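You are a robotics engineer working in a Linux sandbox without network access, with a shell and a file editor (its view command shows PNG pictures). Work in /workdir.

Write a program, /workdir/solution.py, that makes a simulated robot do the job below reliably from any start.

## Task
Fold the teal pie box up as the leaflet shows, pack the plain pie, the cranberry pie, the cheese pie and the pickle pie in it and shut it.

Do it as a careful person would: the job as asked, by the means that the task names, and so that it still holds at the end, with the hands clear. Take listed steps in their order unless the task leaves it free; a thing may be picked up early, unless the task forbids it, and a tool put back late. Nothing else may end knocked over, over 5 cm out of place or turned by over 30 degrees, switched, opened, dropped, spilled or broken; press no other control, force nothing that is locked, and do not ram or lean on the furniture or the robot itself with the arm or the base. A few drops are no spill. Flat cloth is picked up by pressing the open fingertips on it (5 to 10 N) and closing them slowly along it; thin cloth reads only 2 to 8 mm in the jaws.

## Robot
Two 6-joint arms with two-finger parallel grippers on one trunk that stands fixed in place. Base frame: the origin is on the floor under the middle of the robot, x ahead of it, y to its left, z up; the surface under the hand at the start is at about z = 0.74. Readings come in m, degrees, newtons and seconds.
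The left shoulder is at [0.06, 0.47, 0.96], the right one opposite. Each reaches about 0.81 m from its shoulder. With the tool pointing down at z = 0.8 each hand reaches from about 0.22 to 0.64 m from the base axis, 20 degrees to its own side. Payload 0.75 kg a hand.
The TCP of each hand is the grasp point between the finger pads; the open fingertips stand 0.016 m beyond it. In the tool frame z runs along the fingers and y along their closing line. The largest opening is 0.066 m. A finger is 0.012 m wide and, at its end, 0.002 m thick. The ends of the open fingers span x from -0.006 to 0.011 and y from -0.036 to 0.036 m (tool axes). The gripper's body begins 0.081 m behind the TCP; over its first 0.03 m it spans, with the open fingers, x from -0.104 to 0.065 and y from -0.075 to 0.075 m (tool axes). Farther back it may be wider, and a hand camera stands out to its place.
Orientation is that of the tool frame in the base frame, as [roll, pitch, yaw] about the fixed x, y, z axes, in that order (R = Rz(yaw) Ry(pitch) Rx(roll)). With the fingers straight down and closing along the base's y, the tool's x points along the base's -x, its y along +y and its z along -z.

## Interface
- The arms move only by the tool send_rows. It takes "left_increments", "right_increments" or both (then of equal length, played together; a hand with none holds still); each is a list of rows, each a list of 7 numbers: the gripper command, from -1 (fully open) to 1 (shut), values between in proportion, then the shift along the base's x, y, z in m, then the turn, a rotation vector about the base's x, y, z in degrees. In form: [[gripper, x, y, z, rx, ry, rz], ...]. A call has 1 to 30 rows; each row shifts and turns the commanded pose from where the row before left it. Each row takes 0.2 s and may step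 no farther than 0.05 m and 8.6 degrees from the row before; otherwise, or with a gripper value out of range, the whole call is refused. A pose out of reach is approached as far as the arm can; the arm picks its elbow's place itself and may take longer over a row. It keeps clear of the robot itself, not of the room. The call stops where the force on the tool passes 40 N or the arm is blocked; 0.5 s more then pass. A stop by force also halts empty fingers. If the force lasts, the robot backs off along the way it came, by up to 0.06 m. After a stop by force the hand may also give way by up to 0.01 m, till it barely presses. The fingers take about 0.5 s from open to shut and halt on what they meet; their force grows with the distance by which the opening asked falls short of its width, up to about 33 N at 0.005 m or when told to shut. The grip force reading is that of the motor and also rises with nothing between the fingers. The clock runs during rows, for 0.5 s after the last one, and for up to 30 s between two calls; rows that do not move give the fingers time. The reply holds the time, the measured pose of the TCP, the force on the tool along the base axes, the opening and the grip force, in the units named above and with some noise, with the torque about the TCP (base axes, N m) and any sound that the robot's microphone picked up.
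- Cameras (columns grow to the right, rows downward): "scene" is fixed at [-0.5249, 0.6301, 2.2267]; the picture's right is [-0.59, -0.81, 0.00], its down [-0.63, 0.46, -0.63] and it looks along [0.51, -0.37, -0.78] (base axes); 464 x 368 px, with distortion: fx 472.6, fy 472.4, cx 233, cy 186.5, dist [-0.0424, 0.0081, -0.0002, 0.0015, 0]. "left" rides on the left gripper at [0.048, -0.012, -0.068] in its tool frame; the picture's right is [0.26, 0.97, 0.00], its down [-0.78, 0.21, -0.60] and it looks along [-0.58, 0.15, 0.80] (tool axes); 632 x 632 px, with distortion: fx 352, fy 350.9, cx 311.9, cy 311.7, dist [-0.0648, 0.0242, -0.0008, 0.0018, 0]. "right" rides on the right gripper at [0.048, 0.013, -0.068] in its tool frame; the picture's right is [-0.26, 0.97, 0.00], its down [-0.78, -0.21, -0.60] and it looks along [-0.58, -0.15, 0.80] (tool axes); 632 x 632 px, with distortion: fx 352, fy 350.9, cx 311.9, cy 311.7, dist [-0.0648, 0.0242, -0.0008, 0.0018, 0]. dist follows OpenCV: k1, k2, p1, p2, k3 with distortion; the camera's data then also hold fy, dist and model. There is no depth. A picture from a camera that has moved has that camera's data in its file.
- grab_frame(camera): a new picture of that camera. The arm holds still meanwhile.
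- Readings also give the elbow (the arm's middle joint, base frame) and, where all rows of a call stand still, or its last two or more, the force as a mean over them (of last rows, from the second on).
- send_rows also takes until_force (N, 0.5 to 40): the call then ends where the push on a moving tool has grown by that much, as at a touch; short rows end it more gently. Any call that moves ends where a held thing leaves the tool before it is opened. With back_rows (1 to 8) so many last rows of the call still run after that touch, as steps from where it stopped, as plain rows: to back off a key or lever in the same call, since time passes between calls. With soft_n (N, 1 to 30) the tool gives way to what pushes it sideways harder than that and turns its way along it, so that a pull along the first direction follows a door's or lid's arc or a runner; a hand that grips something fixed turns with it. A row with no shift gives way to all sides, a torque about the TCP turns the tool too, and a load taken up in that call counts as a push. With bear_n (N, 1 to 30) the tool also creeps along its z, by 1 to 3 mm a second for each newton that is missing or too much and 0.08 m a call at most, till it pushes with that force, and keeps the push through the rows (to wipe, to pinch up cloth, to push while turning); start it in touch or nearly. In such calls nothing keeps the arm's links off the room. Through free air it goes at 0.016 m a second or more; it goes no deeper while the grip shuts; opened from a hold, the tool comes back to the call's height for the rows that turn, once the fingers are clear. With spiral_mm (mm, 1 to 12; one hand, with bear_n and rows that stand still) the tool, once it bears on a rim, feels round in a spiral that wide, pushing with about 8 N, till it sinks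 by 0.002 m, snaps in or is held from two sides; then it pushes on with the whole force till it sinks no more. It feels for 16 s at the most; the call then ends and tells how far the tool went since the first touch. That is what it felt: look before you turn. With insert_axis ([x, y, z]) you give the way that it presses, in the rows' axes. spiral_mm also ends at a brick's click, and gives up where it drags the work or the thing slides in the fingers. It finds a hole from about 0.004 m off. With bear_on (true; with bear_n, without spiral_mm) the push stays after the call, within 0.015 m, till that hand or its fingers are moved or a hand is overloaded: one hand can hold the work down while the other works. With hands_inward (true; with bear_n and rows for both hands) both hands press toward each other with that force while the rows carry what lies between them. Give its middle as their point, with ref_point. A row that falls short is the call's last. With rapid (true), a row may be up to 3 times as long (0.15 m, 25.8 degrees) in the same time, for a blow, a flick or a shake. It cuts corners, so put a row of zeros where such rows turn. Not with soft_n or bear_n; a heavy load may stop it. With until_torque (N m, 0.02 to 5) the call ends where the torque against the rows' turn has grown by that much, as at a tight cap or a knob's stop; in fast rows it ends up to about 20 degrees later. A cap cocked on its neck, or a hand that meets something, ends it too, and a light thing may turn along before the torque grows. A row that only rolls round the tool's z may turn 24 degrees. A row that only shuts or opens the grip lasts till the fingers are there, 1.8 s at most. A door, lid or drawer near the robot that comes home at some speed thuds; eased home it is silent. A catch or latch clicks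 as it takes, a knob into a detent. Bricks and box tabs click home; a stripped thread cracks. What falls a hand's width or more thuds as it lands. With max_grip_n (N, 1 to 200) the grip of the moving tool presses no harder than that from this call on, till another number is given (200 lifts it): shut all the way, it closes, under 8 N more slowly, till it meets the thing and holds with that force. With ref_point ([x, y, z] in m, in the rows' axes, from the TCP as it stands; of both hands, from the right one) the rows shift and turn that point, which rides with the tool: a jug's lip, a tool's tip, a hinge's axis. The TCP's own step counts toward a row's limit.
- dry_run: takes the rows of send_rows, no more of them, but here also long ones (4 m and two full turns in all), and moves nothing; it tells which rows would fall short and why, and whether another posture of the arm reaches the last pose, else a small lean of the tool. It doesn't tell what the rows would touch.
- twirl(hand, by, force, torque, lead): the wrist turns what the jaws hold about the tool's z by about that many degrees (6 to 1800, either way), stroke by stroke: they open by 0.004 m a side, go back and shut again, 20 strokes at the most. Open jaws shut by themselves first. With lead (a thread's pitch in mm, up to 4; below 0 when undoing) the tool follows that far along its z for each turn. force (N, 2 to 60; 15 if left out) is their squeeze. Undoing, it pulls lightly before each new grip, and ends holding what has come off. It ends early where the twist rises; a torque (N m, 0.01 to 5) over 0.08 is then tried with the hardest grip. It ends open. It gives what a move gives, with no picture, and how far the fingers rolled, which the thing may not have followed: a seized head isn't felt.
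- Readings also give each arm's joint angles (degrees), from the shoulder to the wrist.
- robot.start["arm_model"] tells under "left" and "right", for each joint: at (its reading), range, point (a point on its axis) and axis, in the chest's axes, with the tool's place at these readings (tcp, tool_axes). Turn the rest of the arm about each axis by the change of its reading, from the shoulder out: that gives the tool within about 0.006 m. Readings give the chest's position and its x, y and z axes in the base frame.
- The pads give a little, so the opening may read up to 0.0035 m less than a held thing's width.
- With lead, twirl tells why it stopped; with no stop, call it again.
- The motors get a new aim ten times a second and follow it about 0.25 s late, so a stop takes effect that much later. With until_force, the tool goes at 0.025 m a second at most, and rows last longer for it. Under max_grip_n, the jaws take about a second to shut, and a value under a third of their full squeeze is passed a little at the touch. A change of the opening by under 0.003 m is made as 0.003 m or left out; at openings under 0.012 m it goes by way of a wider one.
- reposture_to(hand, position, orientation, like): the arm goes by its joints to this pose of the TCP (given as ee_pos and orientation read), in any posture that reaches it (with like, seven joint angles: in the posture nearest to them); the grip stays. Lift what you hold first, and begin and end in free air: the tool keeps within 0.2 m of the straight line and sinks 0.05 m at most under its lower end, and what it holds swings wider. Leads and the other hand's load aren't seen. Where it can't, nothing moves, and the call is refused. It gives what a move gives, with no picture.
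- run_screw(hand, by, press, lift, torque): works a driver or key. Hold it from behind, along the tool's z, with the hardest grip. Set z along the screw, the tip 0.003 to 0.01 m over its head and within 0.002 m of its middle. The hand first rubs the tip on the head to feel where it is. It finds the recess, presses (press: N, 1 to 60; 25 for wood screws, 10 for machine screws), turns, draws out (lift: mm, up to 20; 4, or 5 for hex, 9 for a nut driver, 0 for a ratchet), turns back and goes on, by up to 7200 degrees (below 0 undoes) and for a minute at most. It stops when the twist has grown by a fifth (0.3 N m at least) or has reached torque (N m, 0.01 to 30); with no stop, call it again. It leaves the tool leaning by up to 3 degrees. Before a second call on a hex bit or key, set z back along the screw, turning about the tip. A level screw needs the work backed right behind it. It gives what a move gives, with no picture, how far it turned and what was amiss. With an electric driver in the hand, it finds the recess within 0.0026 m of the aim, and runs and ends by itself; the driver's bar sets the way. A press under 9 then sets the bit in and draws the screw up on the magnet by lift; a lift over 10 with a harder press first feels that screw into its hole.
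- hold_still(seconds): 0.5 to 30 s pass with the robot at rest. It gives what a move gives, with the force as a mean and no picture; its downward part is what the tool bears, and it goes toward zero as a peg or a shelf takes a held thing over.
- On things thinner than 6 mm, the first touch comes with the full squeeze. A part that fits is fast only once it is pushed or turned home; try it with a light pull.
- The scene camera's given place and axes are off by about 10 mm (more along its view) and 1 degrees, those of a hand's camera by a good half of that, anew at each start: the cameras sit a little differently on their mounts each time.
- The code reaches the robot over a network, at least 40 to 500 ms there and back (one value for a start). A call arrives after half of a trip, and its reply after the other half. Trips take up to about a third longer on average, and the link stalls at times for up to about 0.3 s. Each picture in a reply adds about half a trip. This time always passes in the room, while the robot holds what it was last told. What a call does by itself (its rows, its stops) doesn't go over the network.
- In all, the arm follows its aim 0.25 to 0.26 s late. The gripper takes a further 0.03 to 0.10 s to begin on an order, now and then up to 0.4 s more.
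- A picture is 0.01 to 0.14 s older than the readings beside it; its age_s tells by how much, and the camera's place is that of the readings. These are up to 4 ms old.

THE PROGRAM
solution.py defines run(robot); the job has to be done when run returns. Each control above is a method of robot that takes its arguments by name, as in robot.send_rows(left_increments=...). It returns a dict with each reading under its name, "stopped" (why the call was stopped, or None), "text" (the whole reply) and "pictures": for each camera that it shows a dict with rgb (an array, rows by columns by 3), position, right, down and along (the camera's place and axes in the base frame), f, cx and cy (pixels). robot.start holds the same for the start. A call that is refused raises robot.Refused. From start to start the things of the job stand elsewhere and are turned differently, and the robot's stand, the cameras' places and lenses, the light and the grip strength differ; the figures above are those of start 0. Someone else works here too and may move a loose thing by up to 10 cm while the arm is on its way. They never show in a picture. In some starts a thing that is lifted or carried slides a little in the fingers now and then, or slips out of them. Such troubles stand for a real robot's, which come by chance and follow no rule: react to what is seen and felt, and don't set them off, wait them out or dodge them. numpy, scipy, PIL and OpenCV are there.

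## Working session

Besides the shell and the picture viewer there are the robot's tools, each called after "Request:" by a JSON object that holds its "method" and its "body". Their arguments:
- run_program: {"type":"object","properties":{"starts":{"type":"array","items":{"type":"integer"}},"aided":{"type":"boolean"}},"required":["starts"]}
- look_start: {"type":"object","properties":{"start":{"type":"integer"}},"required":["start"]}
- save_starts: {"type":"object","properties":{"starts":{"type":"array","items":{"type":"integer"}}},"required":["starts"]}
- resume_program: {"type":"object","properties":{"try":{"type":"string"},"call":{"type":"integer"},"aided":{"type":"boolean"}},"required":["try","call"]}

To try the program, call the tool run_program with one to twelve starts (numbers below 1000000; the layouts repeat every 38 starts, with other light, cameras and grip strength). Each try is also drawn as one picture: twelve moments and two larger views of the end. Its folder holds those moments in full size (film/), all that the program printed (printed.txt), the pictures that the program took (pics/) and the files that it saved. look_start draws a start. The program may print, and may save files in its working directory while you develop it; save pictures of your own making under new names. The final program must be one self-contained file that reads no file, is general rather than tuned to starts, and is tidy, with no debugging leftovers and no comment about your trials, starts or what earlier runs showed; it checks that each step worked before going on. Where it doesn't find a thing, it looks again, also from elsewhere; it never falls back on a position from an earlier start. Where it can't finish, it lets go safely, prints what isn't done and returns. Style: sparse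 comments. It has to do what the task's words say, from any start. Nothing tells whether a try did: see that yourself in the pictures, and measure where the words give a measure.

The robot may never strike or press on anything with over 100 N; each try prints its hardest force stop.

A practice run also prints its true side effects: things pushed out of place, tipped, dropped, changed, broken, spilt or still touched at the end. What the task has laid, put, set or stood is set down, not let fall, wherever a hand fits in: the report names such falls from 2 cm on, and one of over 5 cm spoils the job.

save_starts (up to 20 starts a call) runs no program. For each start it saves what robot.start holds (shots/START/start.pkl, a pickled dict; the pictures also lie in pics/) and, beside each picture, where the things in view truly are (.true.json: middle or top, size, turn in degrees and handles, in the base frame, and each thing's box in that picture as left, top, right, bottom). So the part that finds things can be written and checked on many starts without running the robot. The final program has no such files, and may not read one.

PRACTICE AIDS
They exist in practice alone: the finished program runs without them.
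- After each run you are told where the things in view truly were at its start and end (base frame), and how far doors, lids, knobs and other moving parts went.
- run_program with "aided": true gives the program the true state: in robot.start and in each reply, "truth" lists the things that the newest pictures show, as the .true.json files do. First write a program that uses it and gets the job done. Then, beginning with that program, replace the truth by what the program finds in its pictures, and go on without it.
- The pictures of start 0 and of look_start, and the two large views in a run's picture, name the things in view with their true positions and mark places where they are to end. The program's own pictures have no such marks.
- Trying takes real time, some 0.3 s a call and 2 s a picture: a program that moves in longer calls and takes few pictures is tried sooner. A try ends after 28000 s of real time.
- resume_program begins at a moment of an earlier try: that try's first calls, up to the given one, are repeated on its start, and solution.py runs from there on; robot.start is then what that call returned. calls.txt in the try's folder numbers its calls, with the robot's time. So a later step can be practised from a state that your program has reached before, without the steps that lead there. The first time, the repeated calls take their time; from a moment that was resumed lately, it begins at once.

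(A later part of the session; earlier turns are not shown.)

```bash
cd /workdir && cat src/60_stroke.py
```

```text
# ---------------------------------------------------------------- planning strokes

# The tool's pose, its opening, the force it gives, the carton's shape and the way in which the pushed panel goes.
Stop = namedtuple("Stop", "T opening push box way", defaults=[Z])
Plan = namedtuple("Plan", "cost hand finger stops hold")  # stops(box) gives the stroke; hold is the other hand's pose on the box
ORIENTATIONS = np.array([aim(slant(heading, tilt), vec(cos(spin), sin(spin), 0)) for tilt in range(0, 57, 7)
                         for heading in np.linspace(0, 360, 1 + int(45 * sin(tilt)), endpoint=False)
                         for spin in range(0, 360, 12)])
HOLDS = np.array([rot(Z * spin) @ rot(Y * tilt) @ aim(-Z, X) for spin in range(0, 360, 15) for tilt in range(-48, 49, 12)])
HOLD_FORCE, ARMS_APART = 20.0, 20.0


def standing(R, opening, finger, p):
    """The tool's pose with the lowest corner of a finger (or, for 0, the point between the two) at p."""
    points = finger_points(opening, (finger,) if finger else (-1, 1)) @ R.T
    t = R @ (fingertip(opening, finger) - X * TIP_WIDTH / 2 * np.clip(5 * R[2, 0], -1, 1))
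    return pose(p - vec(t[0], t[1], points[:, 2].min()), R)


def touching(box, name, u, v, R, opening, finger, gap=0.0):
    """The tool's pose with a fingertip over the point (u, v) of a panel, so that the finger just meets its outer face."""
    F = box.frames()[name]
    T = pose(apply(F, vec(u, v, 0)) - R @ fingertip(opening, finger), R)
    P = apply(inv(F) @ T, finger_points(opening, (finger,) if finger else (-1, 1), FINE_HULL))
    lines = EDGE_LINES[NAMES.index(name)]
    over = (P[:, :2] @ lines[:, :2].T + lines[:, 2] < 0.3).all(1)
    return pose(-F[:3, 2] * (P[over, 2].max(initial=0) + CARD / 2 + gap)) @ T


def shifted(T, d):
    return pose(d) @ T


class Planner(Cell):
    """Chooses how the hands stand for a stroke, and plays it."""

    def __init__(self, robot):
        super().__init__(robot)
        self.holding = {}

    def reachable(self, hand, points, cost, opening=0.0, finger=0, orientations=ORIENTATIONS):
        """(cost, orientation) for those tool orientations with which a fingertip gets to all the points."""
        R = orientations[np.isfinite(cost)]
        T = poses(np.array(points)[:, None] - R @ fingertip(opening, finger), R)
        room = ease(inverses(hand, T) - self[hand].errors[:6]).min(0)
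        bulk = np.einsum("...ij,kj->...ki", T[..., :3, :3], BALL_CENTRE[ON_HAND]) + T[..., None, :3, 3]
        free = gap_to_blocks(bulk, BALL_RADIUS[ON_HAND], self.fixtures).min((0, 2)) > 5
        cost = cost[np.isfinite(cost)] + 6 / np.maximum(room, 1)
        return [(k, r) for k, r, ok in zip(cost, R, free & (room > 2)) if ok]

    def joints_along(self, hand, stops):
        Q = inverses(hand, np.array([s.T for s in stops]))
        smooth = np.abs(np.diff(Q, axis=0)).max(initial=0) < 90
        return Q if smooth and ease(Q - self[hand].error_at(Q[len(Q) // 2])).min() > 2 else None

    def room_along(self, hand, Q, stops, touched):
        """The least gap, beyond what is needed, between the arm and all that it is not to touch on its way."""
        least, n = np.inf, len(BALLS) - 2
        for q, stop in zip(Q, stops):
            P, radius = body(hand, q, stop.opening)
            P, radius = P[0, 2:], radius[2:]
            least = min(least, gap_to_blocks(P, radius, self.fixtures).min() - 7, (P[:n, 2] - radius[:n]).min() - TABLE - 6,
                        gap_to_blocks(P[:n], radius[:n], panel_blocks(stop.box)).min() - 5,
                        gap_to_blocks(P[n:], 0, panel_blocks(stop.box, touched)).min() - 3)
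            if least < 0:
                break
        return least

    def hold_options(self, hand, spots):
        """Ways to press the carton on the table with both open fingertips, best first, as (cost, pose in the box frame)."""
        options = []
        for k, spot in spots:
            points = [self.box.at(*spot, CARD), self.box.at(*spot, 50)]
            options += [(c, inv(self.box.T) @ standing(R, MAX_OPEN, 0, points[0]))
                        for c, R in self.reachable(hand, points, k + 0.3 * (1 + HOLDS[:, 2, 2]), MAX_OPEN, 0, HOLDS)]
        options.sort(key=lambda o: o[0])
        now = self.holding.get(hand)
        if now is not None:
            options[:0] = [(k / 2, now) for k, spot in spots if np.linalg.norm(apply(now, fingertip(0))[:2] - spot) < 8][:1]
        return options

    def holder_for(self, hand, Q, stops, finger, holds):
        """The first of the holds (cost, pose, body) that keeps clear of the working arm and of the raised panels."""
        swept = [(body(hand, q, s.opening), 0) for q, s in zip(Q, stops)]
        swept += [(body(hand, q + strain_of(hand, q, fingertip(s.opening, finger), s.push), s.opening), 17)
                  for q, s in list(zip(Q, stops))[::2] if s.push.any()]
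        P, r = np.array([p[0] for (p, _), _ in swept]), np.array([r - less for (_, r), less in swept])
        radius, few = swept[0][0][1], np.linspace(0, len(Q) - 1, 4).astype(int)
        raised = [b for s in stops[::3] + stops[-1:] for b in panel_blocks(s.box, s.box.lying())]
        bodies = holds[2]
        index = np.flatnonzero(gap_between(bodies[:, BULKY], radius[BULKY], P[few][:, BULKY].reshape(-1, 3),
                                           r[few][:, BULKY].ravel()).min(1) > ARMS_APART)
        for chunk in np.array_split(index, len(index) // 25 + 1):
            chunk = chunk[gap_between(bodies[chunk][:, COARSE], radius[COARSE], P[:, COARSE].reshape(-1, 3),
                                      r[:, COARSE].ravel()).min(1, initial=np.inf) > ARMS_APART]
            chunk = chunk[gap_to_blocks(bodies[chunk], radius, raised).min(1, initial=np.inf) > 8]
            if len(chunk):
                return holds[0][chunk[0]], holds[1][chunk[0]]
        return None

    def choose(self, hand, options, touched, spots=None, tries=14, beat=np.inf):
        """The best of the strokes (cost, finger, stops) that fits, with a place for the other hand to hold the carton."""
        mate, n, holds, best, tried = self.other(hand), len(BALLS), None, None, []
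        for cost, finger, make in sorted(options, key=lambda o: o[0])[:8 * tries]:
            if cost >= beat or len(tried) >= tries:
                break
            stops = make(self.box)
            T = stops[len(stops) // 2].T
            if any(np.abs((T - other)[:3] / [0.2, 0.2, 0.2, 20]).max() < 1 for other in tried):
                continue
            Q = self.joints_along(hand, stops)
            room = -1 if Q is None else self.room_along(hand, Q, stops, touched)
            if room < 0:
                continue
            tried.append(T)
            cost, hold = cost + 2 / (room + 2), None
            if spots:
                if holds is None:
                    found = self.hold_options(mate, spots)
                    if not found:
                        return None
                    bodies, radius = body(mate, inverses(mate, np.array([self.box.T @ T for _, T in found])), MAX_OPEN)
                    fits = np.flatnonzero((gap_to_blocks(bodies[:, 2:], radius[2:], self.fixtures).min(1) > 8) &
                                          ((bodies[:, :n, 2] - radius[:n]).min(1) > TABLE + 8))
                    holds = [found[i][0] for i in fits], [found[i][1] for i in fits], bodies[fits]
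                extra, hold = self.holder_for(hand, Q, stops, finger, holds) or (np.inf, None)
                cost += extra
            if cost < beat:
                best, beat = Plan(cost, hand, finger, make, hold), cost
        return best

    def best_of(self, groups):
        """The best plan over groups of (hand, options, touched, spots); None if there is none."""
        best = None
        for group in sorted((g for g in groups if g[1]), key=lambda g: min(o[0] for o in g[1])):
            best = self.choose(*group, beat=best.cost if best else np.inf) or best
        return best

    def let_go(self, hand):
        if self.holding.pop(hand, None) is not None:
            self.move(hand, [self[hand].T, shifted(self[hand].T, Z * 12), shifted(self[hand].T, Z * 45)], step=8)

    def arrange(self, goals):
        """Brings one or both hands to (pose, opening) through free air, getting the other arm out of the way if need be."""
        joints = {h: self[h].joints_for(T) for h, (T, _) in goals.items()}
        order = list(goals)
        if len(order) == 2 and self.clearance(order[0], joints[order[0]], blocks=[])[0] < 25:
            order.reverse()
        for hand in order:
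            mate = self.other(hand)
            if mate not in self.holding and self.clearance(hand, joints[hand], blocks=[], table=False)[0] < 4:
                self.park(mate)
            self.go(hand, joints[hand], goals[hand][1], margin=20)

    def press_down(self, hand, hold, force=HOLD_FORCE):
        T = self.box.T @ hold
        self[hand].finger = 0
        self.move(hand, [shifted(T, Z * 8), T, (T, -Z * force)], step=6)
        self.holding[hand] = hold

    def take_up(self, plan):
        """Sets the holding hand down and brings the working hand to the start of its stroke."""
        hand, mate, first = plan.hand, self.other(plan.hand), plan.stops(self.box)[0]
        self.let_go(hand)
        if plan.hold is None or plan.hold is not self.holding.get(mate):
            self.let_go(mate)
        if plan.hold is not None and mate not in self.holding:
            self.arrange({mate: (shifted(self.box.T @ plan.hold, Z * 45), MAX_OPEN), hand: (first.T, first.opening)})
            self.press_down(mate, plan.hold)
        else:
            self.arrange({hand: (first.T, first.opening)})
        self[hand].finger = plan.finger

    def stroke(self, hand, stops, step=5.0, turn=3.0, **options):
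        """Plays the stops, while a holding hand pushes back."""
        track, start = [], None
        for stop in stops:
            track += self.track(hand, [(stop.T, stop.push)], stop.opening, step, turn, start)
            start = track[-1]
        tracks, mate = {hand: track}, self[self.other(hand)]
        if mate.hand in self.holding:
            tracks[mate.hand] = [(mate.aimed, mate.grip, -Z * HOLD_FORCE - 0.6 * push * [1, 1, 0]) for _, _, push in track]
        self.play(tracks, **options)

    def drive(self, hand, stops, step=4.0):
        """Pushes through the stops, aiming farther or less far as the finger lags or leads. False if it slipped off."""
        arm, extra = self[hand], 0.0
        for stop in stops:
            self.stroke(hand, [stop._replace(T=shifted(stop.T, extra * stop.way))], step=step)
            lag = arm.lag - extra * stop.way
            self.trace(hand, f"extra {extra:.1f} along {lag @ stop.way:.1f}")
            if lag @ stop.way < -22 or np.linalg.norm(lag) > 26:
                return False
            give = arm.give(stop.way)
            extra = np.clip(extra + 0.7 * lag @ stop.way, -give * max(stop.push @ stop.way, 0), min(7 * give + 4, 24))
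        return True

    def pause(self, seconds):
        for part in np.diff(np.r_[np.arange(0, seconds, 30), seconds]):
            self.take(self.robot.hold_still(seconds=max(float(part), 0.5)))

    def slide_box(self, target):
        """Drags the carton to a pose with two fingertips pressed on its floor. False if no hand can."""
        way = [blend(self.box.T, target, t) for t in np.linspace(0, 1, 5)]
        force = -12 * Z + 3.6 * unit(target[:3, 3] - self.box.T[:3, 3])

        def stops(box, hold):
            shapes = [box.moved(T) for T in way]
            return [Stop(shifted(way[0] @ hold, Z * 45), MAX_OPEN, NO_FORCE, box)] + \
                [Stop(b.T @ hold, MAX_OPEN, force, b) for b in shapes] + \
                [Stop(shifted(target @ hold, Z * 45), MAX_OPEN, NO_FORCE, shapes[-1])]

        spots = [(np.hypot(x, y) / 100, vec(x, y)) for x in (-30, 0, 30) for y in (-40, 0, 40)]
        plans = [self.choose(h, [(k, 0, lambda box, hold=hold: stops(box, hold)) for k, hold in self.hold_options(h, spots)],
                             self.box.lying()) for h in HANDS]
        plan = min(filter(None, plans), key=lambda p: p.cost, default=None)
        if plan is None:
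            return False
        self.take_up(plan)
        hand, path = plan.hand, plan.stops(self.box)
        mate = self.other(hand)
        if self.clearance(hand, self.joints_along(hand, path), blocks=[], table=False).min() < 10 or \
                min(self.clearance(mate, self[mate].aimed, blocks=panel_blocks(s.box), table=False)[0] for s in path) < 15:
            self.park(mate)
        self.press_down(hand, inv(self.box.T) @ path[1].T, 12)
        self.stroke(hand, path[1:-1], step=6, turn=1.5)
        self.box = path[-1].box
        self.let_go(hand)
        self.observe(hand)
        return True
```

```bash
cd /workdir && cat src/40_rig.py src/50_survey.py
```

```text
# ---------------------------------------------------------------- the arms

FRICTION, LOAD_FRICTION = vec(0.15, 0.21, 0.26, 0.2, 0.17, 0.18), vec(0, 0.08, 0.065, 0, 0, 0)
SAG = vec(0, 0.146, 0.143, 0.6, 0.4, 0)
STIFFNESS = vec(1.05, 6.0, 4.5, 0.8, 1.4, 0.4)  # N m a degree
NO_FORCE = np.zeros(3)
ROUND = np.array([(cos(a), sin(a), 0) for a in range(0, 360, 30)])
MASSES = ((1, vec(20, 0, 200), 0.8), (2, vec(0, 0, 120), 0.4), (3, vec(0, 0, 60), 0.4), (4, vec(0, 0, 50), 0.2),
          (5, vec(-10, 0, -10), 0.6))
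ARM_SD = np.r_[1.0, 1.0, 1.0, 2.5, 2.5, 2.5, 0.12, 0.2, 0.4, 0.4]


def gravity_torque(hand, q):
    """What the arm's weight puts on joints 2 to 5, in N m."""
    frames = chain(hand, q)
    torque = np.zeros(6)
    for link, centre, mass in MASSES:
        p = apply(frames[link], centre)
        for j in range(1, link + 1):
            r, axis = p - frames[j][:3, 3], frames[j][:3, :3] @ JOINT_AXES[j]
            torque[j] += mass * 9.81e-3 * (r[0] * axis[1] - r[1] * axis[0])
    return torque[1:5]


def lead(hand, q, lean):
    """How far the command has to be ahead of the joints, given the way (-1 to 1) each one last moved."""
    load = np.r_[0, gravity_torque(hand, q), 0]
    return lean * (FRICTION + LOAD_FRICTION * np.abs(load)) - SAG * load


def joint_error(errors, torque):
    return errors[:6] + np.r_[0, errors[6:] * torque, 0]


def strain_of(hand, q, point, push):
    """How far the joints yield when a point of the tool gives a push."""
    lever = forward(hand, q)[:3, :3] @ point
    return jacobian(hand, q).T @ np.r_[push, np.cross(lever, push)] / 1000 / STIFFNESS


def fingertip(opening, finger=0):
    """The end of a finger's pad (finger 1 or -1) or the point midway between the two (0), in the tool frame."""
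    return vec(TIP_X, finger * opening / 2, TIP_Z)


class Arm:
    """One arm: its readings, its command and what is known of its errors. Poses are true ones unless called read."""

    def __init__(self, hand, reply):
        self.hand = hand
        self.errors, self.mount, self.finger = np.zeros(10), NOMINAL_MOUNT[hand], 0
        self.update(reply)
        self.aimed, self.lean, self.strain, self.grip, self.push = self.joints, np.zeros(6), np.zeros(6), MAX_OPEN, NO_FORCE
        self.command = self.joints + 0.75 * lead(hand, self.joints, 0)

    def update(self, reply):
        h = self.hand
        self.read = pose(np.asarray(reply[h + "_ee_pos"]) * 1000,
                         Rotation.from_euler("xyz", reply[h + "_orientation"], degrees=True).as_matrix())
        self.joints = inverse(h, self.read, np.delete(reply[h + "_joint angles"], 2) * JOINT_SIGN[h])
        self.opening = reply[h + "_grip_width"] * 1000
        self.force = np.asarray(reply[h + "_force"], float)

    def error_at(self, q):
        return joint_error(self.errors, gravity_torque(self.hand, q))

    def pose_at(self, q):
        return forward(self.hand, q + self.error_at(q))

    def joints_for(self, T, near=None):
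        q = inverse(self.hand, T, near)
        return q - self.error_at(q)

    @property
    def T(self):
        return self.pose_at(self.joints)

    @property
    def goal(self):
        return self.pose_at(self.aimed)

    def tip(self, finger=0):
        return apply(self.T, fingertip(self.opening, finger))

    @property
    def lag(self):
        """How far the working fingertip is short of where it was sent."""
        return apply(self.goal - self.T, fingertip(self.grip, self.finger))

    def cover(self, view, own):
        """Marks what this arm hides in a picture."""
        for finger in (-1, 1):
            view.hide(apply(self.T, finger_points(self.opening, (finger,))), 5 if own else 9)
        if not own:
            centres, radii = body(self.hand, self.joints + self.error_at(self.joints), self.opening)
            for centre, radius in zip(centres[0, :len(BALLS)], radii):
                view.hide(centre + (radius + 4) * ROUND @ view.T[:3, :3].T, 3)

    def give(self, way):
        """How many mm the fingertip yields in a direction for each newton along it."""
        strain = strain_of(self.hand, self.joints, fingertip(self.grip, self.finger), way)
        return 1000 * np.radians(strain @ (strain * STIFFNESS))

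    def row(self, q, grip, push):
        """The next row towards joint angles q, leading each joint by its friction, its sag and the push it is to give."""
        strain = strain_of(self.hand, q, fingertip(grip, self.finger), push)
        self.lean = np.clip(self.lean + (q - self.aimed + 0.25 * (strain - self.strain)) / 0.06, -1, 1)
        A = forward(self.hand, self.command)
        self.aimed, self.grip, self.push, self.strain = q, grip, push, strain
        self.command = q + lead(self.hand, q, self.lean) + strain
        B = forward(self.hand, self.command)
        return [float(v) for v in (np.clip(1 - 2 * grip / MAX_OPEN, -1, 1), *(B[:3, 3] - A[:3, 3]) / 1000,
                                   *rotvec(B[:3, :3] @ A[:3, :3].T))]

    def recount(self):
        """In free air: takes what is believed of the command from where the joints came to rest."""
        self.aimed, self.strain = self.joints, np.zeros(6)
        self.command = self.joints + lead(self.hand, self.joints, self.lean)


class Rig:
    """Both arms and the cameras."""

    def __init__(self, robot):
        self.robot = robot
        self.arms = {h: Arm(h, robot.start) for h in HANDS}
        self.heard = ""

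    def __getitem__(self, hand):
        return self.arms[hand]

    def take(self, reply):
        for arm in self.arms.values():
            arm.update(reply)
        self.heard += " ".join(line for line in reply["text"].splitlines() if "sound" in line or "heard" in line)
        if reply["stopped"]:
            for arm in self.arms.values():
                arm.command, arm.aimed, arm.lean = arm.joints + lead(arm.hand, arm.joints, 0), arm.joints, np.zeros(6)
            raise Trouble(f"the move was stopped: {reply['stopped']}")

    def play(self, tracks, **options):
        """Plays lists of (joint angles, opening, push), one item a row, on one or both arms."""
        for hand, arm in self.arms.items():
            if hand not in tracks and arm.lean.any() and not arm.push.any():
                arm.lean = np.zeros(6)
                tracks = tracks | {hand: [(arm.aimed, arm.grip, NO_FORCE)]}
        count = max(map(len, tracks.values()))
        tracks = {h: t + t[-1:] * (count - len(t)) for h, t in tracks.items()}
        for first in range(0, count, 30):
            rows = {h + "_increments": [self[h].row(*item) for item in t[first:first + 30]] for h, t in tracks.items()}
            self.take(self.robot.send_rows(**rows, **options))

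    def track(self, hand, stops, grip=None, step=6.0, turn=3.0, start=None):
        """Rows along straight lines through the stops, each a pose or a pose and a push (N)."""
        arm = self[hand]
        grip = arm.grip if grip is None else grip
        q, _, F = start or (arm.aimed, grip, arm.push)
        A, track = arm.pose_at(q) @ pose(Z * TIP_Z), []
        for stop in stops:
            B, G = stop if isinstance(stop, tuple) else (stop, NO_FORCE)
            B = B @ pose(Z * TIP_Z)
            count = int(np.ceil(max(np.linalg.norm((B - A)[:3, 3]) / step, np.linalg.norm(rotvec(B @ inv(A))) / turn,
                                    np.linalg.norm(G - F) / 5, 1e-3)))
            for t in np.arange(1, count + 1) / count:
                q = arm.joints_for(blend(A, B, t) @ pose(-Z * TIP_Z), q)
                track.append((q, grip, F + (G - F) * t))
            A, F = B, G
        return track

    def swing(self, hand, stations, grip=None, step=4.0):
        """Rows along straight lines in joint space."""
        arm = self[hand]
        grip = arm.grip if grip is None else grip
        a, track = arm.aimed, []
        for b in stations:
            far = np.linalg.norm(forward(hand, b)[:3, 3] - forward(hand, a)[:3, 3])
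            turn = np.linalg.norm(rotvec(forward(hand, b) @ inv(forward(hand, a))))
            count = int(np.ceil(max(np.abs((b - a) * [1.3, 1.3, 1, 0.7, 0.8, 0.7]).max(), far / 7, turn * 0.7, 1e-3) / step))
            track += [(a + (b - a) * k / count, grip, NO_FORCE) for k in range(1, count + 1)]
            a = b
        before = track[-2][0] if len(track) > 1 else arm.aimed
        return track[:-1] + [(before + (a - before) * t, grip, NO_FORCE) for t in (0.6, 0.9, 1)]

    def move(self, hand, poses, grip=None, step=6.0, turn=3.0, **options):
        self.play({hand: self.track(hand, poses, grip, step, turn)}, **options)

    def grip(self, hand, opening, rows=2, **options):
        self.play({hand: [(self[hand].aimed, opening, self[hand].push)] * rows}, **options)

    def look(self, camera):
        view = View(self.robot.grab_frame(camera=camera)["pictures"][camera])
        if camera in HANDS:
            view.T = self[camera].T @ self[camera].mount
        for arm in self.arms.values():
            arm.cover(view, arm.hand == camera)
        return view


def solve_arms(sightings, mounts, carton):
    """Joint errors, camera mounts and the blank's place that best explain the sightings (hand, joints, pose, covariance)."""
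    floor = np.diag(vec(0.4, 0.4, 0.4, 0.07, 0.07, 0.07) ** 2)
    torques = [gravity_torque(h, q) for h, q, _, _ in sightings]
    roots = [np.linalg.cholesky(np.linalg.inv(cov + floor)).T for _, _, _, cov in sightings]

    def parts(x):
        arms = {h: (x[16 * i:16 * i + 10], x[16 * i + 10:16 * i + 16]) for i, h in enumerate(HANDS)}
        return arms, pose(carton.T[:3, 3] + [x[32], x[33], 0], rot(Z * x[34]) @ carton.T[:3, :3])

    def misses(x):
        arms, B = parts(x)
        out = []
        for (h, q, relative, _), torque, root in zip(sightings, torques, roots):
            seen, told = B @ relative, forward(h, q + joint_error(arms[h][0], torque)) @ mounted(h, arms[h][1])
            out.append(root @ np.r_[seen[:3, 3] - told[:3, 3], rotvec(seen[:3, :3] @ told[:3, :3].T)])
        priors = [np.r_[arms[h][0] / ARM_SD, np.linalg.cholesky(mounts[h][1]).T @ (arms[h][1] - mounts[h][0])] for h in HANDS]
        return np.concatenate(out + priors + [x[32:] / 100])

    x = np.r_[np.zeros(10), mounts["left"][0], np.zeros(10), mounts["right"][0], 0, 0, 0]
    n = 6 * len(sightings)
    for attempt in range(6):
        r = misses(x)
        J = np.stack([(misses(x + 1e-3 * e) - r) / 1e-3 for e in np.eye(len(x))], 1)
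        w = np.ones(len(r))
        if attempt > 1:
            w[:n] = np.repeat(1 / (1 + (r[:n].reshape(-1, 6) ** 2).sum(1) / 30), 6)
        x -= np.linalg.solve(J.T @ (J * w[:, None]), J.T @ (w * r))
    arms, B = parts(x)
    return arms, Carton(B[0, 3], B[1, 3], atan(B[1, 0], B[0, 0])), np.linalg.norm(misses(x)[:n].reshape(-1, 6), axis=1)
# ---------------------------------------------------------------- getting about

PARK = vec(0, -25, 108, 0, 80, 0)


class Cell(Rig):
    """The arms and what they know of the room."""

    def __init__(self, robot):
        super().__init__(robot)
        self.random = np.random.default_rng(0)
        self.box, self.fixtures = None, [PLATFORM]

    def other(self, hand):
        return HANDS[hand == "left"]

    def clearance(self, hand, Q, opening=None, blocks=None, partner=None, table=True):
        """For each set of joint readings, the least gap to the room, the carton and the other arm."""
        arm, mate = self[hand], self[self.other(hand)]
        Q = np.atleast_2d(Q)
        P, radius = body(hand, Q + arm.error_at(Q[len(Q) // 2]), arm.grip if opening is None else opening)
        blocks = self.fixtures + panel_blocks(self.box) if blocks is None else blocks
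        q = mate.aimed if partner is None else partner
        others, other_radius = body(mate.hand, q + mate.error_at(q), mate.grip)
        gap = np.minimum(gap_to_blocks(P[:, 2:], radius[2:], blocks), P[:, 2:, 2] - radius[2:] - table * TABLE).min(1)
        return np.minimum(gap, gap_between(P, radius, others[0], other_radius).min(1) - 15)

    def route(self, hand, goal, margin=25.0):
        """Stations in joint space that lead to the goal in free air."""
        start = self[hand].aimed
        ends = self.clearance(hand, [start, goal])
        tcp = chains(hand, [start, goal])[:, 6, :3, 3]

        def free(a, b):
            Q = np.linspace(a, b, int(np.abs(b - a).max() / 1.5) + 3)
            away = np.linalg.norm(chains(hand, Q)[:, 6, None, :3, 3] - tcp, axis=-1)
            need = np.minimum(margin, (ends - 2 + 0.15 * away).min(1))
            return all((self.clearance(hand, Q[k::3]) >= need[k::3]).all() for k in range(3))

        if free(start, goal):
            return [goal]
        arm = self[hand]
        trees = [[(start, [start])], [(goal, [goal])]]
        for attempt in range(400):
            grown, rest = trees[attempt % 2], trees[1 - attempt % 2]
            q, path = grown[self.random.integers(len(grown))]
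            lift = self.random.normal([0, 0, 50], [20, 20, 30] if attempt < 40 else 50)
            if attempt < 12 or self.random.random() < 0.6:
                new = arm.joints_for(pose(lift) @ arm.pose_at(q) @ pose(-Z * self.random.uniform(0, 60)), q)
            else:
                new = q + (PARK - q) * self.random.random(6) * 0.6
            if joint_margin(new) < min(1, joint_margin(q)) or not free(q, new):
                continue
            grown.append((new, path + [new]))
            for q, tail in sorted(rest, key=lambda node: np.abs(node[0] - new).max())[:2]:
                if free(new, q):
                    path = (path + [new] + tail[::-1])[::-1 if attempt % 2 else 1]
                    stations, i = [], 0
                    while i < len(path) - 1:
                        i = next((j for j in range(len(path) - 1, i + 1, -1) if free(path[i], path[j])), i + 1)
                        stations.append(path[i])
                    return stations
        raise Trouble(f"no free way for the {hand} arm")

    def go(self, hand, goal, grip=None, margin=25.0):
        arm = self[hand]
        self.play({hand: self.swing(hand, self.route(hand, goal, margin), grip)})
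        for _ in range(3):
            if np.linalg.norm(arm.lag) < 2.5:
                break
            arm.recount()
            self.play({hand: self.swing(hand, [goal])})

    def park(self, hand):
        self.go(hand, PARK)

    def viewpoints(self, hand, count):
        """Joint angles from which the hand's camera sees the blank, chosen to tell the most about the arm's errors."""
        arm, options = self[hand], []
        outward = atan(*(self.box.T[:3, 3] - SHOULDER[hand])[1::-1])
        for _ in range(4000):
            spin = self.random.uniform(-180, 180)
            R = aim(slant(outward + self.random.normal(0, 70), self.random.uniform(0, 55)), vec(cos(spin), sin(spin), 0))
            sight = R @ unit(vec(-0.3, 0, 0.95))
            target = self.box.at(self.random.uniform(-50, 50), self.random.uniform(-90, 130), 0)
            T = pose(target - sight * self.random.uniform(190, 330) - R @ arm.mount[:3, 3], R)
            q = inverse(hand, T)
            if sight[2] < -0.6 and joint_margin(q) > 8 and abs(q[5]) < 140 and abs(q[3]) < 80 and q[4] > 20:
                options.append(q)
            if len(options) >= 150:
                break
        options = np.array(options).reshape(-1, 6)
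        options = list(options[self.clearance(hand, options, partner=PARK) > 55])
        effects = []
        for q in options:
            J = np.radians(jacobian(hand, q)) / vec(1, 1, 1, 0.004, 0.004, 0.004)[:, None]
            effects.append(np.c_[J, J[:, 1:5] * gravity_torque(hand, q)])
        cov, chosen = np.diag(ARM_SD ** 2), []
        for _ in range(count):
            gains = [cov @ E.T @ np.linalg.solve(E @ cov @ E.T + np.eye(6), E @ cov) for E in effects]
            spread = sum(E[:3].T @ E[:3] for E in effects)
            best = int(np.argmax([np.trace(G @ spread) * all(q is not p for p in chosen) for G, q in zip(gains, options)]))
            cov = cov - gains[best]
            chosen.append(options[best])
        tour = [arm.aimed]
        while chosen:
            tour.append(chosen.pop(int(np.argmin([np.abs(q - tour[-1]).max() for q in chosen]))))
        return tour[1:]

    def survey(self):
        """Finds the blank and, from pictures of it, the errors of both arms."""
        first = {name: View(picture) for name, picture in self.robot.start["pictures"].items()}
        guess = blank_guesses(sum(table_map(v) for v in first.values()), np.arange(-180, 180, 4.0), 1)[0]
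        self.box = Carton(*guess[1:])
        self.fixtures = [PLATFORM, block(np.eye(4), (500, -700, 0), (900, 700, 1000))]
        sightings, mounts = [], {}
        for hand in HANDS:
            views = [first[hand]]
            for q in self.viewpoints(hand, 6):
                self.go(hand, q, margin=45)
                views.append(self.look(hand))
                seen = sight_blank(views[-1], self.box.yaw + np.arange(-12, 13, 4.0))
                if seen:
                    relative, carton, info = seen
                    sightings.append((hand, self[hand].joints, relative, info["cov"][-6:, -6:]))
            mounts[hand] = fit_mount(hand, views)
            self.go(hand, PARK, margin=45)
        arms, self.box, misses = solve_arms(sightings, mounts, self.box)
        for hand, (errors, mount) in arms.items():
            self[hand].errors, self[hand].mount = errors, mounted(hand, mount)
        self.fixtures = [PLATFORM]
        return misses
```

```bash
cd /workdir && cat src/30_vision.py src/35_find.py src/38_room.py
```

```text
# ---------------------------------------------------------------- pictures

class View:
    """An undistorted picture with the camera's pose."""

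    def __init__(self, picture):
        rgb = np.ascontiguousarray(picture["rgb"][..., :3])
        self.f, self.c = vec(picture["f"], picture.get("fy", picture["f"])), vec(picture["cx"], picture["cy"])
        K = np.array([[self.f[0], 0, self.c[0]], [0, self.f[1], self.c[1]], [0, 0, 1]])
        self.rgb = cv2.undistort(rgb, K, np.asarray(picture.get("dist", np.zeros(5)), float))
        axes = np.stack([picture["right"], picture["down"], picture["along"]], 1)
        self.T = pose(np.asarray(picture["position"]) * 1000, Rotation.from_matrix(axes).as_matrix())
        smooth = cv2.GaussianBlur(self.rgb.astype(np.float32), (0, 0), 0.7)
        grey = smooth.mean(-1)
        plain = (grey > np.percentile(grey, 70)) & (np.ptp(smooth, axis=-1) < 0.25 * grey) & (grey < 250)
        if plain.sum() > 3000:
            white = np.median(smooth[plain], 0)
            smooth *= white.mean() / white
        self.colour = smooth
        self.grey = smooth.mean(-1)
        self.chroma = (smooth[..., 1] + smooth[..., 2]) / 2 - smooth[..., 0]
        self.teal = self.chroma / (self.grey + 12)
        self.hidden = np.zeros(self.grey.shape, np.uint8)

    def hide(self, points, margin):
        """Marks what a convex thing covers."""
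        points = points[(points - self.T[:3, 3]) @ self.T[:3, 2] > 8]
        if len(points) > 2:
            hull = cv2.convexHull(np.clip(self.project(points), -9000, 9000).astype(np.int32))
            cv2.fillPoly(self.hidden, [hull], 1)
            cv2.polylines(self.hidden, [hull], True, 1, 2 * margin)

    def project(self, P, T=None):
        p = apply(inv(self.T if T is None else T), P)
        return p[..., :2] / np.maximum(p[..., 2:], 1e-3) * self.f + self.c

    def rays(self, u, T=None):
        u = np.asarray(u, float)
        d = np.concatenate([(u - self.c) / self.f, np.ones_like(u[..., :1])], -1)
        return unit(d @ (self.T if T is None else T)[:3, :3].T)

    def on_plane(self, u, z):
        d = self.rays(u)
        return self.T[:3, 3] + d * ((z - self.T[2, 3]) / d[..., 2:])

    def inside(self, u, margin=3):
        return ((u > margin) & (u < vec(*self.grey.shape[::-1]) - 1 - margin)).all(-1)


def sample(image, u):
    return map_coordinates(image, [u[..., 1], u[..., 0]], order=1, mode="nearest")


def visible_edges(view, T, frames):
    """The points at which a camera at T sees teal end: place, pixel, outward normal, panel and whether the teal stops there."""
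    F = frames[EDGE_OWNER]
    P = np.einsum("nij,nj->ni", F[:, :3, :3], EDGE_POINTS) + F[:, :3, 3]
    out, up = np.einsum("nij,nj->ni", F[:, :3, :3], EDGE_NORMALS), F[:, :3, 2]
    u = view.project(P, T)
    keep = view.inside(u, 8) & ((P - T[:3, 3]) @ T[:3, 2] > 25)
    keep[keep] = sample(view.hidden, u[keep]) == 0
    P, out, up, owner, cut = (np.concatenate([a[keep], a[keep]]) for a in (P, out, up, EDGE_OWNER, EDGE_CUT))
    up[:len(up) // 2] *= -1
    P = P + up * CARD / 2
    u, sight = view.project(P, T), unit(T[:3, 3] - P)
    n = unit(view.project(P + np.cross(up, out), T) - u)[:, ::-1] * [1, -1]
    width = ((view.project(P - up * CARD, T) - u) * n).sum(1)
    front = (sight * up).sum(1) > 0.05
    rim = cut & ((sight * out).sum(1) > 0) & (np.abs(width) > np.where(front, 1.8, 3.0))
    n *= np.sign(np.where(rim, width, ((view.project(P + out, T) - u) * n).sum(1)))[:, None]
    P, u, n, owner, rim = (a[front | rim] for a in (P, u, n, owner, rim))
    depth = np.linalg.norm(P - T[:3, 3], axis=1)
    near, far, own, within = (first_hit(frames, T[:3, 3], view.rays(u + n * k, T))[0] for k in (2.5, 7, -1, -3.5))
    clear = (near > depth + 8) & (np.isinf(near) == np.isinf(far)) & (far > depth + 8)
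    keep = (own > depth - 5) & np.isfinite(own + within) & (clear | rim & (near > depth - 3))
    return P[keep], u[keep], n[keep], owner[keep], (np.isinf(near) | rim)[keep]


def find_edges(view, u, n, free, reach):
    """How many pixels along its normal each edge really lies, and how far that is to be trusted."""
    k = np.arange(-reach - 3, reach + 3.01, 0.5)
    S = u[:, None] + n[:, None] * k[None, :, None]
    chroma, teal, grey = sample(view.chroma, S), sample(view.teal, S), sample(view.grey, S)
    seen = view.inside(S, 4) & (sample(view.hidden, S) == 0)
    card_within = teal[:, 1:-11] > 0.25
    drop = (chroma[:, 4:-8] - chroma[:, 8:-4]) / (chroma[:, 1:-11].clip(0) + 12)
    outer = drop.clip(0, 0.7) * (card_within & (np.minimum(teal[:, 9:-3], teal[:, 12:]) < 0.55 * teal[:, 1:-11]))
    step = np.abs(grey[:, 7:-5] - grey[:, 5:-7]) / (grey[:, 6:-6] + 20)
    inner = 4 * step * (card_within & (teal[:, 11:-1] > 0.25))
    profile = np.where(free[:, None], chroma[:, 4:-8] - chroma[:, 8:-4], step)
    peak = (profile >= np.roll(profile, 1, 1)) & (profile >= np.roll(profile, -1, 1))
    score = np.where(free[:, None], outer, inner) * peak * seen[:, :-12] * seen[:, 12:] / (1 + (k[6:-6] / (reach + 2)) ** 2)
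    i, j = np.arange(len(u)), score.argmax(1)
    found = (score[i, j] > 0.12) & (j > 0) & (j < score.shape[1] - 1)
    j = np.clip(j, 1, score.shape[1] - 2)
    a, b, c = (profile[i, j + d] for d in (-1, 0, 1))
    offset = k[6:-6][j] + 0.5 * np.clip(0.5 * (a - c) / np.minimum(a - 2 * b + c, -1e-6), -1, 1)
    return offset, found * np.where(free, 1.0, 0.2)


def fit_carton(views, carton, camera_sd=(3.0, 1.0), place_sd=(5.0, 3.0), angle_sd=None, reaches=(24, 16, 10, 6, 4, 3, 3)):
    """Fits the carton, and each camera's pose, to the edges in the pictures. Returns the carton, the poses and details."""
    angle_sd = angle_sd or {}
    sd = np.r_[place_sd[0], place_sd[0], place_sd[1], [angle_sd.get(c, 0.05) for c in CREASES],
               np.tile(np.repeat(camera_sd, 3), len(views))]
    m = 3 + len(CREASES)
    x = np.zeros(len(sd))

    def state():
        c = carton.bent({name: carton.angles[name] + d for name, d in zip(CREASES, x[3:m])})
        c.T = pose(c.T[:3, 3] + [x[0], x[1], 0], rot(Z * x[2]) @ c.T[:3, :3])
        return c, [pose(v.T[:3, 3] + d[:3], rot(d[3:]) @ v.T[:3, :3]) for v, d in zip(views, x[m:].reshape(-1, 6))]

    for reach in reaches:
        now, cameras = state()
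        by_name = now.frames()
        frames = np.array(list(by_name.values()))
        axes = np.array([by_name[c][:3, :3] @ PANELS[c][2] for c in CREASES])
        pivots = np.array([apply(by_name[c], vec(*PANELS[c][1], 0)) for c in CREASES])
        rows = []
        for i, (view, T) in enumerate(zip(views, cameras)):
            P, u, n, owner, free = visible_edges(view, T, frames)
            offset, weight = find_edges(view, u, n, free, reach)
            p = apply(inv(T), P)
            g = n * view.f / p[:, 2:]
            g = np.c_[g, -(g * p[:, :2]).sum(1) / p[:, 2]] @ T[:3, :3].T
            J = np.zeros((len(P), len(x)))
            J[:, :2], J[:, 2] = g[:, :2], np.radians(np.cross(P - now.T[:3, 3], g)[:, 2])
            J[:, 3:m] = np.radians((np.cross(axes, P[:, None] - pivots) * g[:, None]).sum(-1)) * MOVED_BY[owner]
            J[:, m + 6 * i:m + 6 * i + 6] = -np.c_[g, np.radians(np.cross(P - T[:3, 3], g))]
            rows.append((J, offset, weight, owner, np.full(len(P), i)))
        J, offset, weight, owner, source = (np.concatenate(a) for a in zip(*rows))
        dx, scale = np.zeros(len(x)), 0.25 * reach + 0.3
        for width in (3 * scale, 1.5 * scale, scale, scale):
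            w = weight / (1 + ((offset - J @ dx) / width) ** 2) ** 2 / (2.5 * scale) ** 2
            H = J.T @ (J * w[:, None]) + np.diag(sd ** -2.0)
            dx = np.linalg.solve(H, J.T @ (w * offset) - x / sd ** 2)
        x += dx
    good = (weight > 0) & (np.abs(offset - J @ dx) < 1.5)
    cov = np.linalg.inv(H)
    now, cameras = state()
    return now, cameras, {
        "hits": int(good.sum()), "found": int((weight > 0).sum()), "sought": len(weight), "cov": cov,
        "score": float((weight * good).sum()),
        "view_hits": np.bincount(source[good], minlength=len(views)),
        "panel_hits": dict(zip(NAMES, np.bincount(owner[good], minlength=len(NAMES)))),
        "angle_sd": dict(zip(CREASES, np.sqrt(np.diag(cov))[3:m])),
    }
# ---------------------------------------------------------------- finding the fingers and the blank

TIP_X, TIP_Z, TIP_WIDTH, TIP_THICK, MAX_OPEN = 3.1, 16.0, 9.6, 2.6, 66.0
NOMINAL_MOUNT = {"left": pose((47.3, -12.7, -67.6), rot((-31.15, -23.98, 72.44))),
                 "right": pose((47.3, 12.6, -67.2), rot((-25.66, -33.37, 100.8)))}
MOUNT_SD = vec(4.0, 4.0, 5.5, 0.4, 0.4, 0.4)


def _finger_lines():
    a, b = TIP_X - TIP_WIDTH / 2, TIP_X + TIP_WIDTH / 2
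    lines = ((vec(b, 35.35, TIP_Z), vec(0.206, 0.425, -1), np.arange(2, 36, 2.0)),
             (vec(a, 32.73, TIP_Z), vec(-0.362, 0.101, -1), np.arange(2, 50, 2.0)),
             (vec(a, 32.73, TIP_Z), X, np.arange(1.5, 8.6, 0.5)))
    both = [((p + d * k) * [1, s, 1], d * [1, s, 1]) for s in (-1, 1) for p, d, ks in lines for k in ks]
    return np.array([p for p, _ in both]), np.array([d for _, d in both])


FINGER_POINTS, FINGER_WAYS = _finger_lines()


def mounted(hand, d):
    return pose(NOMINAL_MOUNT[hand][:3, 3] + d[:3], rot(d[3:]) @ NOMINAL_MOUNT[hand][:3, :3])


def fit_mount(hand, views):
    """The camera's offset on its hand from the outline of the open fingers, with its information matrix."""
    P = FINGER_POINTS
    core = np.c_[P[:, 0] * 0 + TIP_X, np.sign(P[:, 1]) * (34 + (18 - P[:, 2]) * 0.25), P[:, 2] - 2]
    darkest = np.max([v.grey for v in views], 0)
    view = views[0]

    def outline(d):
        T = mounted(hand, d)
        u = view.project(P, T)
        n = unit(view.project(P + 0.1 * FINGER_WAYS, T) - u)[:, ::-1] * [1, -1]
        return u, n * np.sign(((u - view.project(core, T)) * n).sum(1))[:, None]

    shade, n = np.log(cv2.GaussianBlur(darkest, (0, 0), 2.5) + 10), outline(np.zeros(6))[1]
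    steps = np.arange(-16, 16.1, 1.0)
    shifts = np.stack(np.meshgrid(steps, steps, steps[::2]), -1).reshape(-1, 3)
    u = view.project(P[::3] - shifts[:, None], NOMINAL_MOUNT[hand])
    contrast = np.minimum(sample(shade, u + 3 * n[::3]) - sample(shade, u - 3 * n[::3]), 0.8).mean(1)
    d = np.r_[shifts[contrast.argmax()], 0, 0, 0]
    for reach in (8, 5, 3, 3):
        u, n = outline(d)
        k = np.arange(-reach - 4, reach + 4.01, 0.5)
        g = sample(darkest, u[:, None] + n[:, None] * k[None, :, None])
        rise = (g[:, 9:-7] - g[:, 7:-9]) * (g[:, :-16] < 0.6 * g[:, 16:])
        peak = rise * (rise > 0.6 * rise.max(1, keepdims=True))
        offset = (peak * k[8:-8]).sum(1) / (peak.sum(1) + 1e-6)
        found = (rise.max(1) > 8) & view.inside(u, 10)
        J = np.stack([((outline(d + 0.01 * e)[0] - u) * n).sum(1) / 0.01 for e in np.eye(6)], 1)
        step, scale = np.zeros(6), 0.15 * reach
        for _ in range(4):
            w = found / (1 + ((offset - J @ step) / scale) ** 2) / (3 * scale) ** 2
            H = J.T @ (J * w[:, None]) + np.diag(MOUNT_SD ** -2.0)
            step = np.linalg.solve(H, J.T @ (w * offset) - d / MOUNT_SD ** 2)
        d = d + step
    if (found & (np.abs(offset - J @ step) < 0.7)).mean() < 0.6:
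        return np.zeros(6), np.diag(MOUNT_SD ** -2.0)
    return d, np.linalg.inv(np.linalg.inv(H) + np.diag(vec(0.2, 0.2, 0.4, 0.05, 0.05, 0.05) ** 2))


CELL = 5.0
GRID = np.stack(np.meshgrid(np.arange(-50, 850, CELL), np.arange(-500, 750, CELL), [TABLE + CARD], indexing="ij"), -1)[:, :, 0]


def table_map(view):
    """The table seen from above: 1 where it is teal, -1 where it is bare, 0 where the picture does not tell."""
    u = view.project(GRID)
    seen = view.inside(u) & ((GRID - view.T[:3, 3]) @ view.T[:3, 2] > 30)
    teal, grey = sample(view.teal, u), sample(view.grey, u)
    bright = grey > 0.45 * np.percentile(view.grey, 90)
    return (seen * (((teal > 0.28) & (grey > 35)) * 1.0 - ((teal < 0.15) & bright))).astype(np.float32)


def blank_guesses(evidence, yaws, count):
    """The best places of the flat blank in a table map, as (score, x, y, yaw)."""
    half, found = 76, []
    for yaw in yaws:
        shape = np.zeros((2 * half + 1,) * 2, np.uint8)
        for outline in OUTLINES:
            corners = (outline - [0, 80]) @ rot(Z * yaw)[:2, :2].T / CELL + half
            cv2.fillPoly(shape, [np.round(corners[:, ::-1] * 8).astype(np.int32)], 1, shift=3)
        kernel = 2.0 * shape - cv2.dilate(shape, np.ones((9, 9), np.uint8))
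        score = cv2.filter2D(evidence, -1, kernel.astype(np.float32), borderType=cv2.BORDER_CONSTANT)
        i = np.unravel_index(score.argmax(), score.shape)
        found.append((score[i], *(GRID[i] - rot(Z * yaw) @ vec(0, 80, 0))[:2], yaw))
    best = []
    for guess in sorted(found, reverse=True):
        if all(abs(wrap(guess[3] - other[3])) > 20 for other in best):
            best.append(guess)
    return best[:count]


WIDE_SEARCH = (44, 34, 24, 16, 10, 6, 4, 3, 3)


def sight_blank(view, yaws, count=1):
    """The camera's pose relative to the flat blank, with the details of the fit; None if the blank is not made out."""
    fits = []
    for _, x, y, yaw in blank_guesses(table_map(view), yaws, count):
        carton, (T,), info = fit_carton([view], Carton(x, y, yaw), (15.0, 4.0), (0.01, 0.01), reaches=WIDE_SEARCH)
        fits.append((info["hits"], inv(carton.T) @ T, carton, info))
    hits, relative, carton, info = max(fits, key=lambda f: f[0])
    return (relative, carton, info) if hits > 70 and hits > 0.8 * info["found"] else None
# ---------------------------------------------------------------- keeping clear

def chains(hand, Q):
    """The frames of the joints and of the TCP for many sets of joint angles at once."""
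    Q = np.atleast_2d(Q)
    T, frames = np.tile(pose(SHOULDER[hand]), (len(Q), 1, 1)), []
    for j, (link, axis) in enumerate(zip(LINKS, JOINT_AXES)):
        a, b = (0, 1) if axis[2] else (2, 0)
        step = np.tile(pose(link), (len(Q), 1, 1))
        step[:, a, a] = step[:, b, b] = cos(Q[:, j])
        step[:, b, a], step[:, a, b] = sin(Q[:, j]), -sin(Q[:, j])
        T = T @ step
        frames.append(T)
    return np.stack(frames + [T @ pose(Z * FLANGE_TO_TCP)], 1)


def inverses(hand, T):
    """Joint angles for many TCP poses at once."""
    w = T[..., :3, 3] - WRIST_TO_TCP * T[..., :3, 2] - SHOULDER[hand]
    bend = np.degrees(np.arccos(np.clip(((w * w).sum(-1) - UPPER_ARM ** 2 - FOREARM ** 2) / (2 * UPPER_ARM * FOREARM), -1, 1)))
    q1, q3 = atan(w[..., 1], w[..., 0]), bend + atan(59.55, 300)
    q2 = atan(np.hypot(w[..., 0], w[..., 1]), w[..., 2]) - atan(FOREARM * sin(bend), UPPER_ARM + FOREARM * cos(bend)) - atan(59.55, 300)
    forearm = Rotation.from_euler("ZY", np.stack([q1, q2 + q3], -1).reshape(-1, 2), degrees=True).as_matrix()
    W = forearm.reshape(*q1.shape, 3, 3).swapaxes(-1, -2) @ T[..., :3, :3]
    return np.stack([q1, q2, q3, atan(W[..., 1, 2], W[..., 0, 2]), atan(np.hypot(W[..., 0, 2], W[..., 1, 2]), W[..., 2, 2]),
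                     atan(W[..., 2, 1], -W[..., 2, 0])], -1)


def poses(p, R):
    T = np.zeros((*np.broadcast_shapes(p.shape[:-1], R.shape[:-2]), 4, 4))
    T[..., :3, :3], T[..., :3, 3], T[..., 3, 3] = R, p, 1
    return T


def ease(Q):
    """Degrees left before a joint limit, the stretched elbow or the straight wrist."""
    return np.minimum(Q - vec(-175, -104, 24, -110, 15, -170), vec(175, 70, 178, 110, 126, 170) - Q).min(-1)


def finger_hull(depths):
    return np.array([(x, y, TIP_Z - d) for d in depths for x in (-1.7 - 0.362 * d, 7.9 + 0.206 * d)
                     for y in (0, TIP_THICK + 0.425 * min(d, 63))])


HULL, FINE_HULL = finger_hull((0, 5, 11, 17, 24, 32, 41, 51, 63, 78)), finger_hull(np.arange(0, 60, 0.7))


def finger_points(opening, fingers=(-1, 1), hull=HULL):
    """Points on the fingers' edges, in the tool frame."""
    return np.vstack([(hull + Y * opening / 2) * [1, s, 1] for s in fingers])


# frame, centre and radius of the balls that stand for the arm
BALLS = [(1, (0, 0, z), 42) for z in (0, 75, 150, 225, 300)] + [(2, (0, 0, z), 38) for z in (0, 55, 110, 165, 220, 260, 300)] + [
    (6, (0, 0, -165), 36), (6, (0, 0, -128), 38), (6, (-80, 0, -108), 26), (6, (-48, 0, -122), 24), (6, (44, 0, -98), 23),
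    (6, (48, 0, -74), 12)] + [(6, (0, y, -101), 21) for y in (-57, -29, 0, 29, 57)] + [
    (6, (x, y, -86), 5) for x in (-14, 14) for y in (-73, 73)] + [
    (6, (x, y, -88), 5) for x in (-99, -65, 62) for y in (-18, 18)]
BALL_FRAME, BALL_CENTRE, BALL_RADIUS = (np.array(c) for c in zip(*BALLS))
ON_HAND, BULKY = BALL_FRAME == 6, np.flatnonzero(BALL_RADIUS > 20)[9:]
COARSE = np.r_[3:len(BALLS), len(BALLS) + np.flatnonzero(np.tile(np.isin(TIP_Z - HULL[:, 2], (0, 24, 51, 78)), 2))]


def body(hand, Q, opening):
    """Centres and radii of the balls and finger points for each set of true joint angles."""
    tips = finger_points(opening)
    F = chains(hand, Q)[:, np.r_[BALL_FRAME, [6] * len(tips)]]
    return np.einsum("nkij,kj->nki", F[..., :3, :3], np.vstack([BALL_CENTRE, tips])) + F[..., :3, 3], \
        np.r_[BALL_RADIUS, np.zeros(len(tips))]


def block(T, low, high):
    """An obstacle: a box between two corners in the frame T."""
    low, high = vec(*low), vec(*high)
    return inv(T @ pose((low + high) / 2)), (high - low) / 2


def panel_blocks(carton, skip=()):
    return [block(T, (*outline.min(0), -CARD / 2), (*outline.max(0), CARD / 2))
            for (name, T), outline in zip(carton.frames().items(), OUTLINES) if name not in skip and name[:3] != "tab"]


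def gap_to_blocks(P, radius, blocks):
    gap = np.full(P.shape[:-1], np.inf)
    for T, half in blocks:
        d = np.abs(apply(T, P)) - half
        gap = np.minimum(gap, np.linalg.norm(np.maximum(d, 0), axis=-1) + np.minimum(d.max(-1), 0))
    return gap - radius


def gap_between(P, radius, others, other_radius):
    d2 = (P * P).sum(-1)[..., None] + (others * others).sum(-1) - 2 * P @ others.T
    return (np.sqrt(np.maximum(d2, 0)) - other_radius).min(-1) - radius


PLATFORM = block(np.eye(4), (-400, -700, 0), (177, 700, 840))
```

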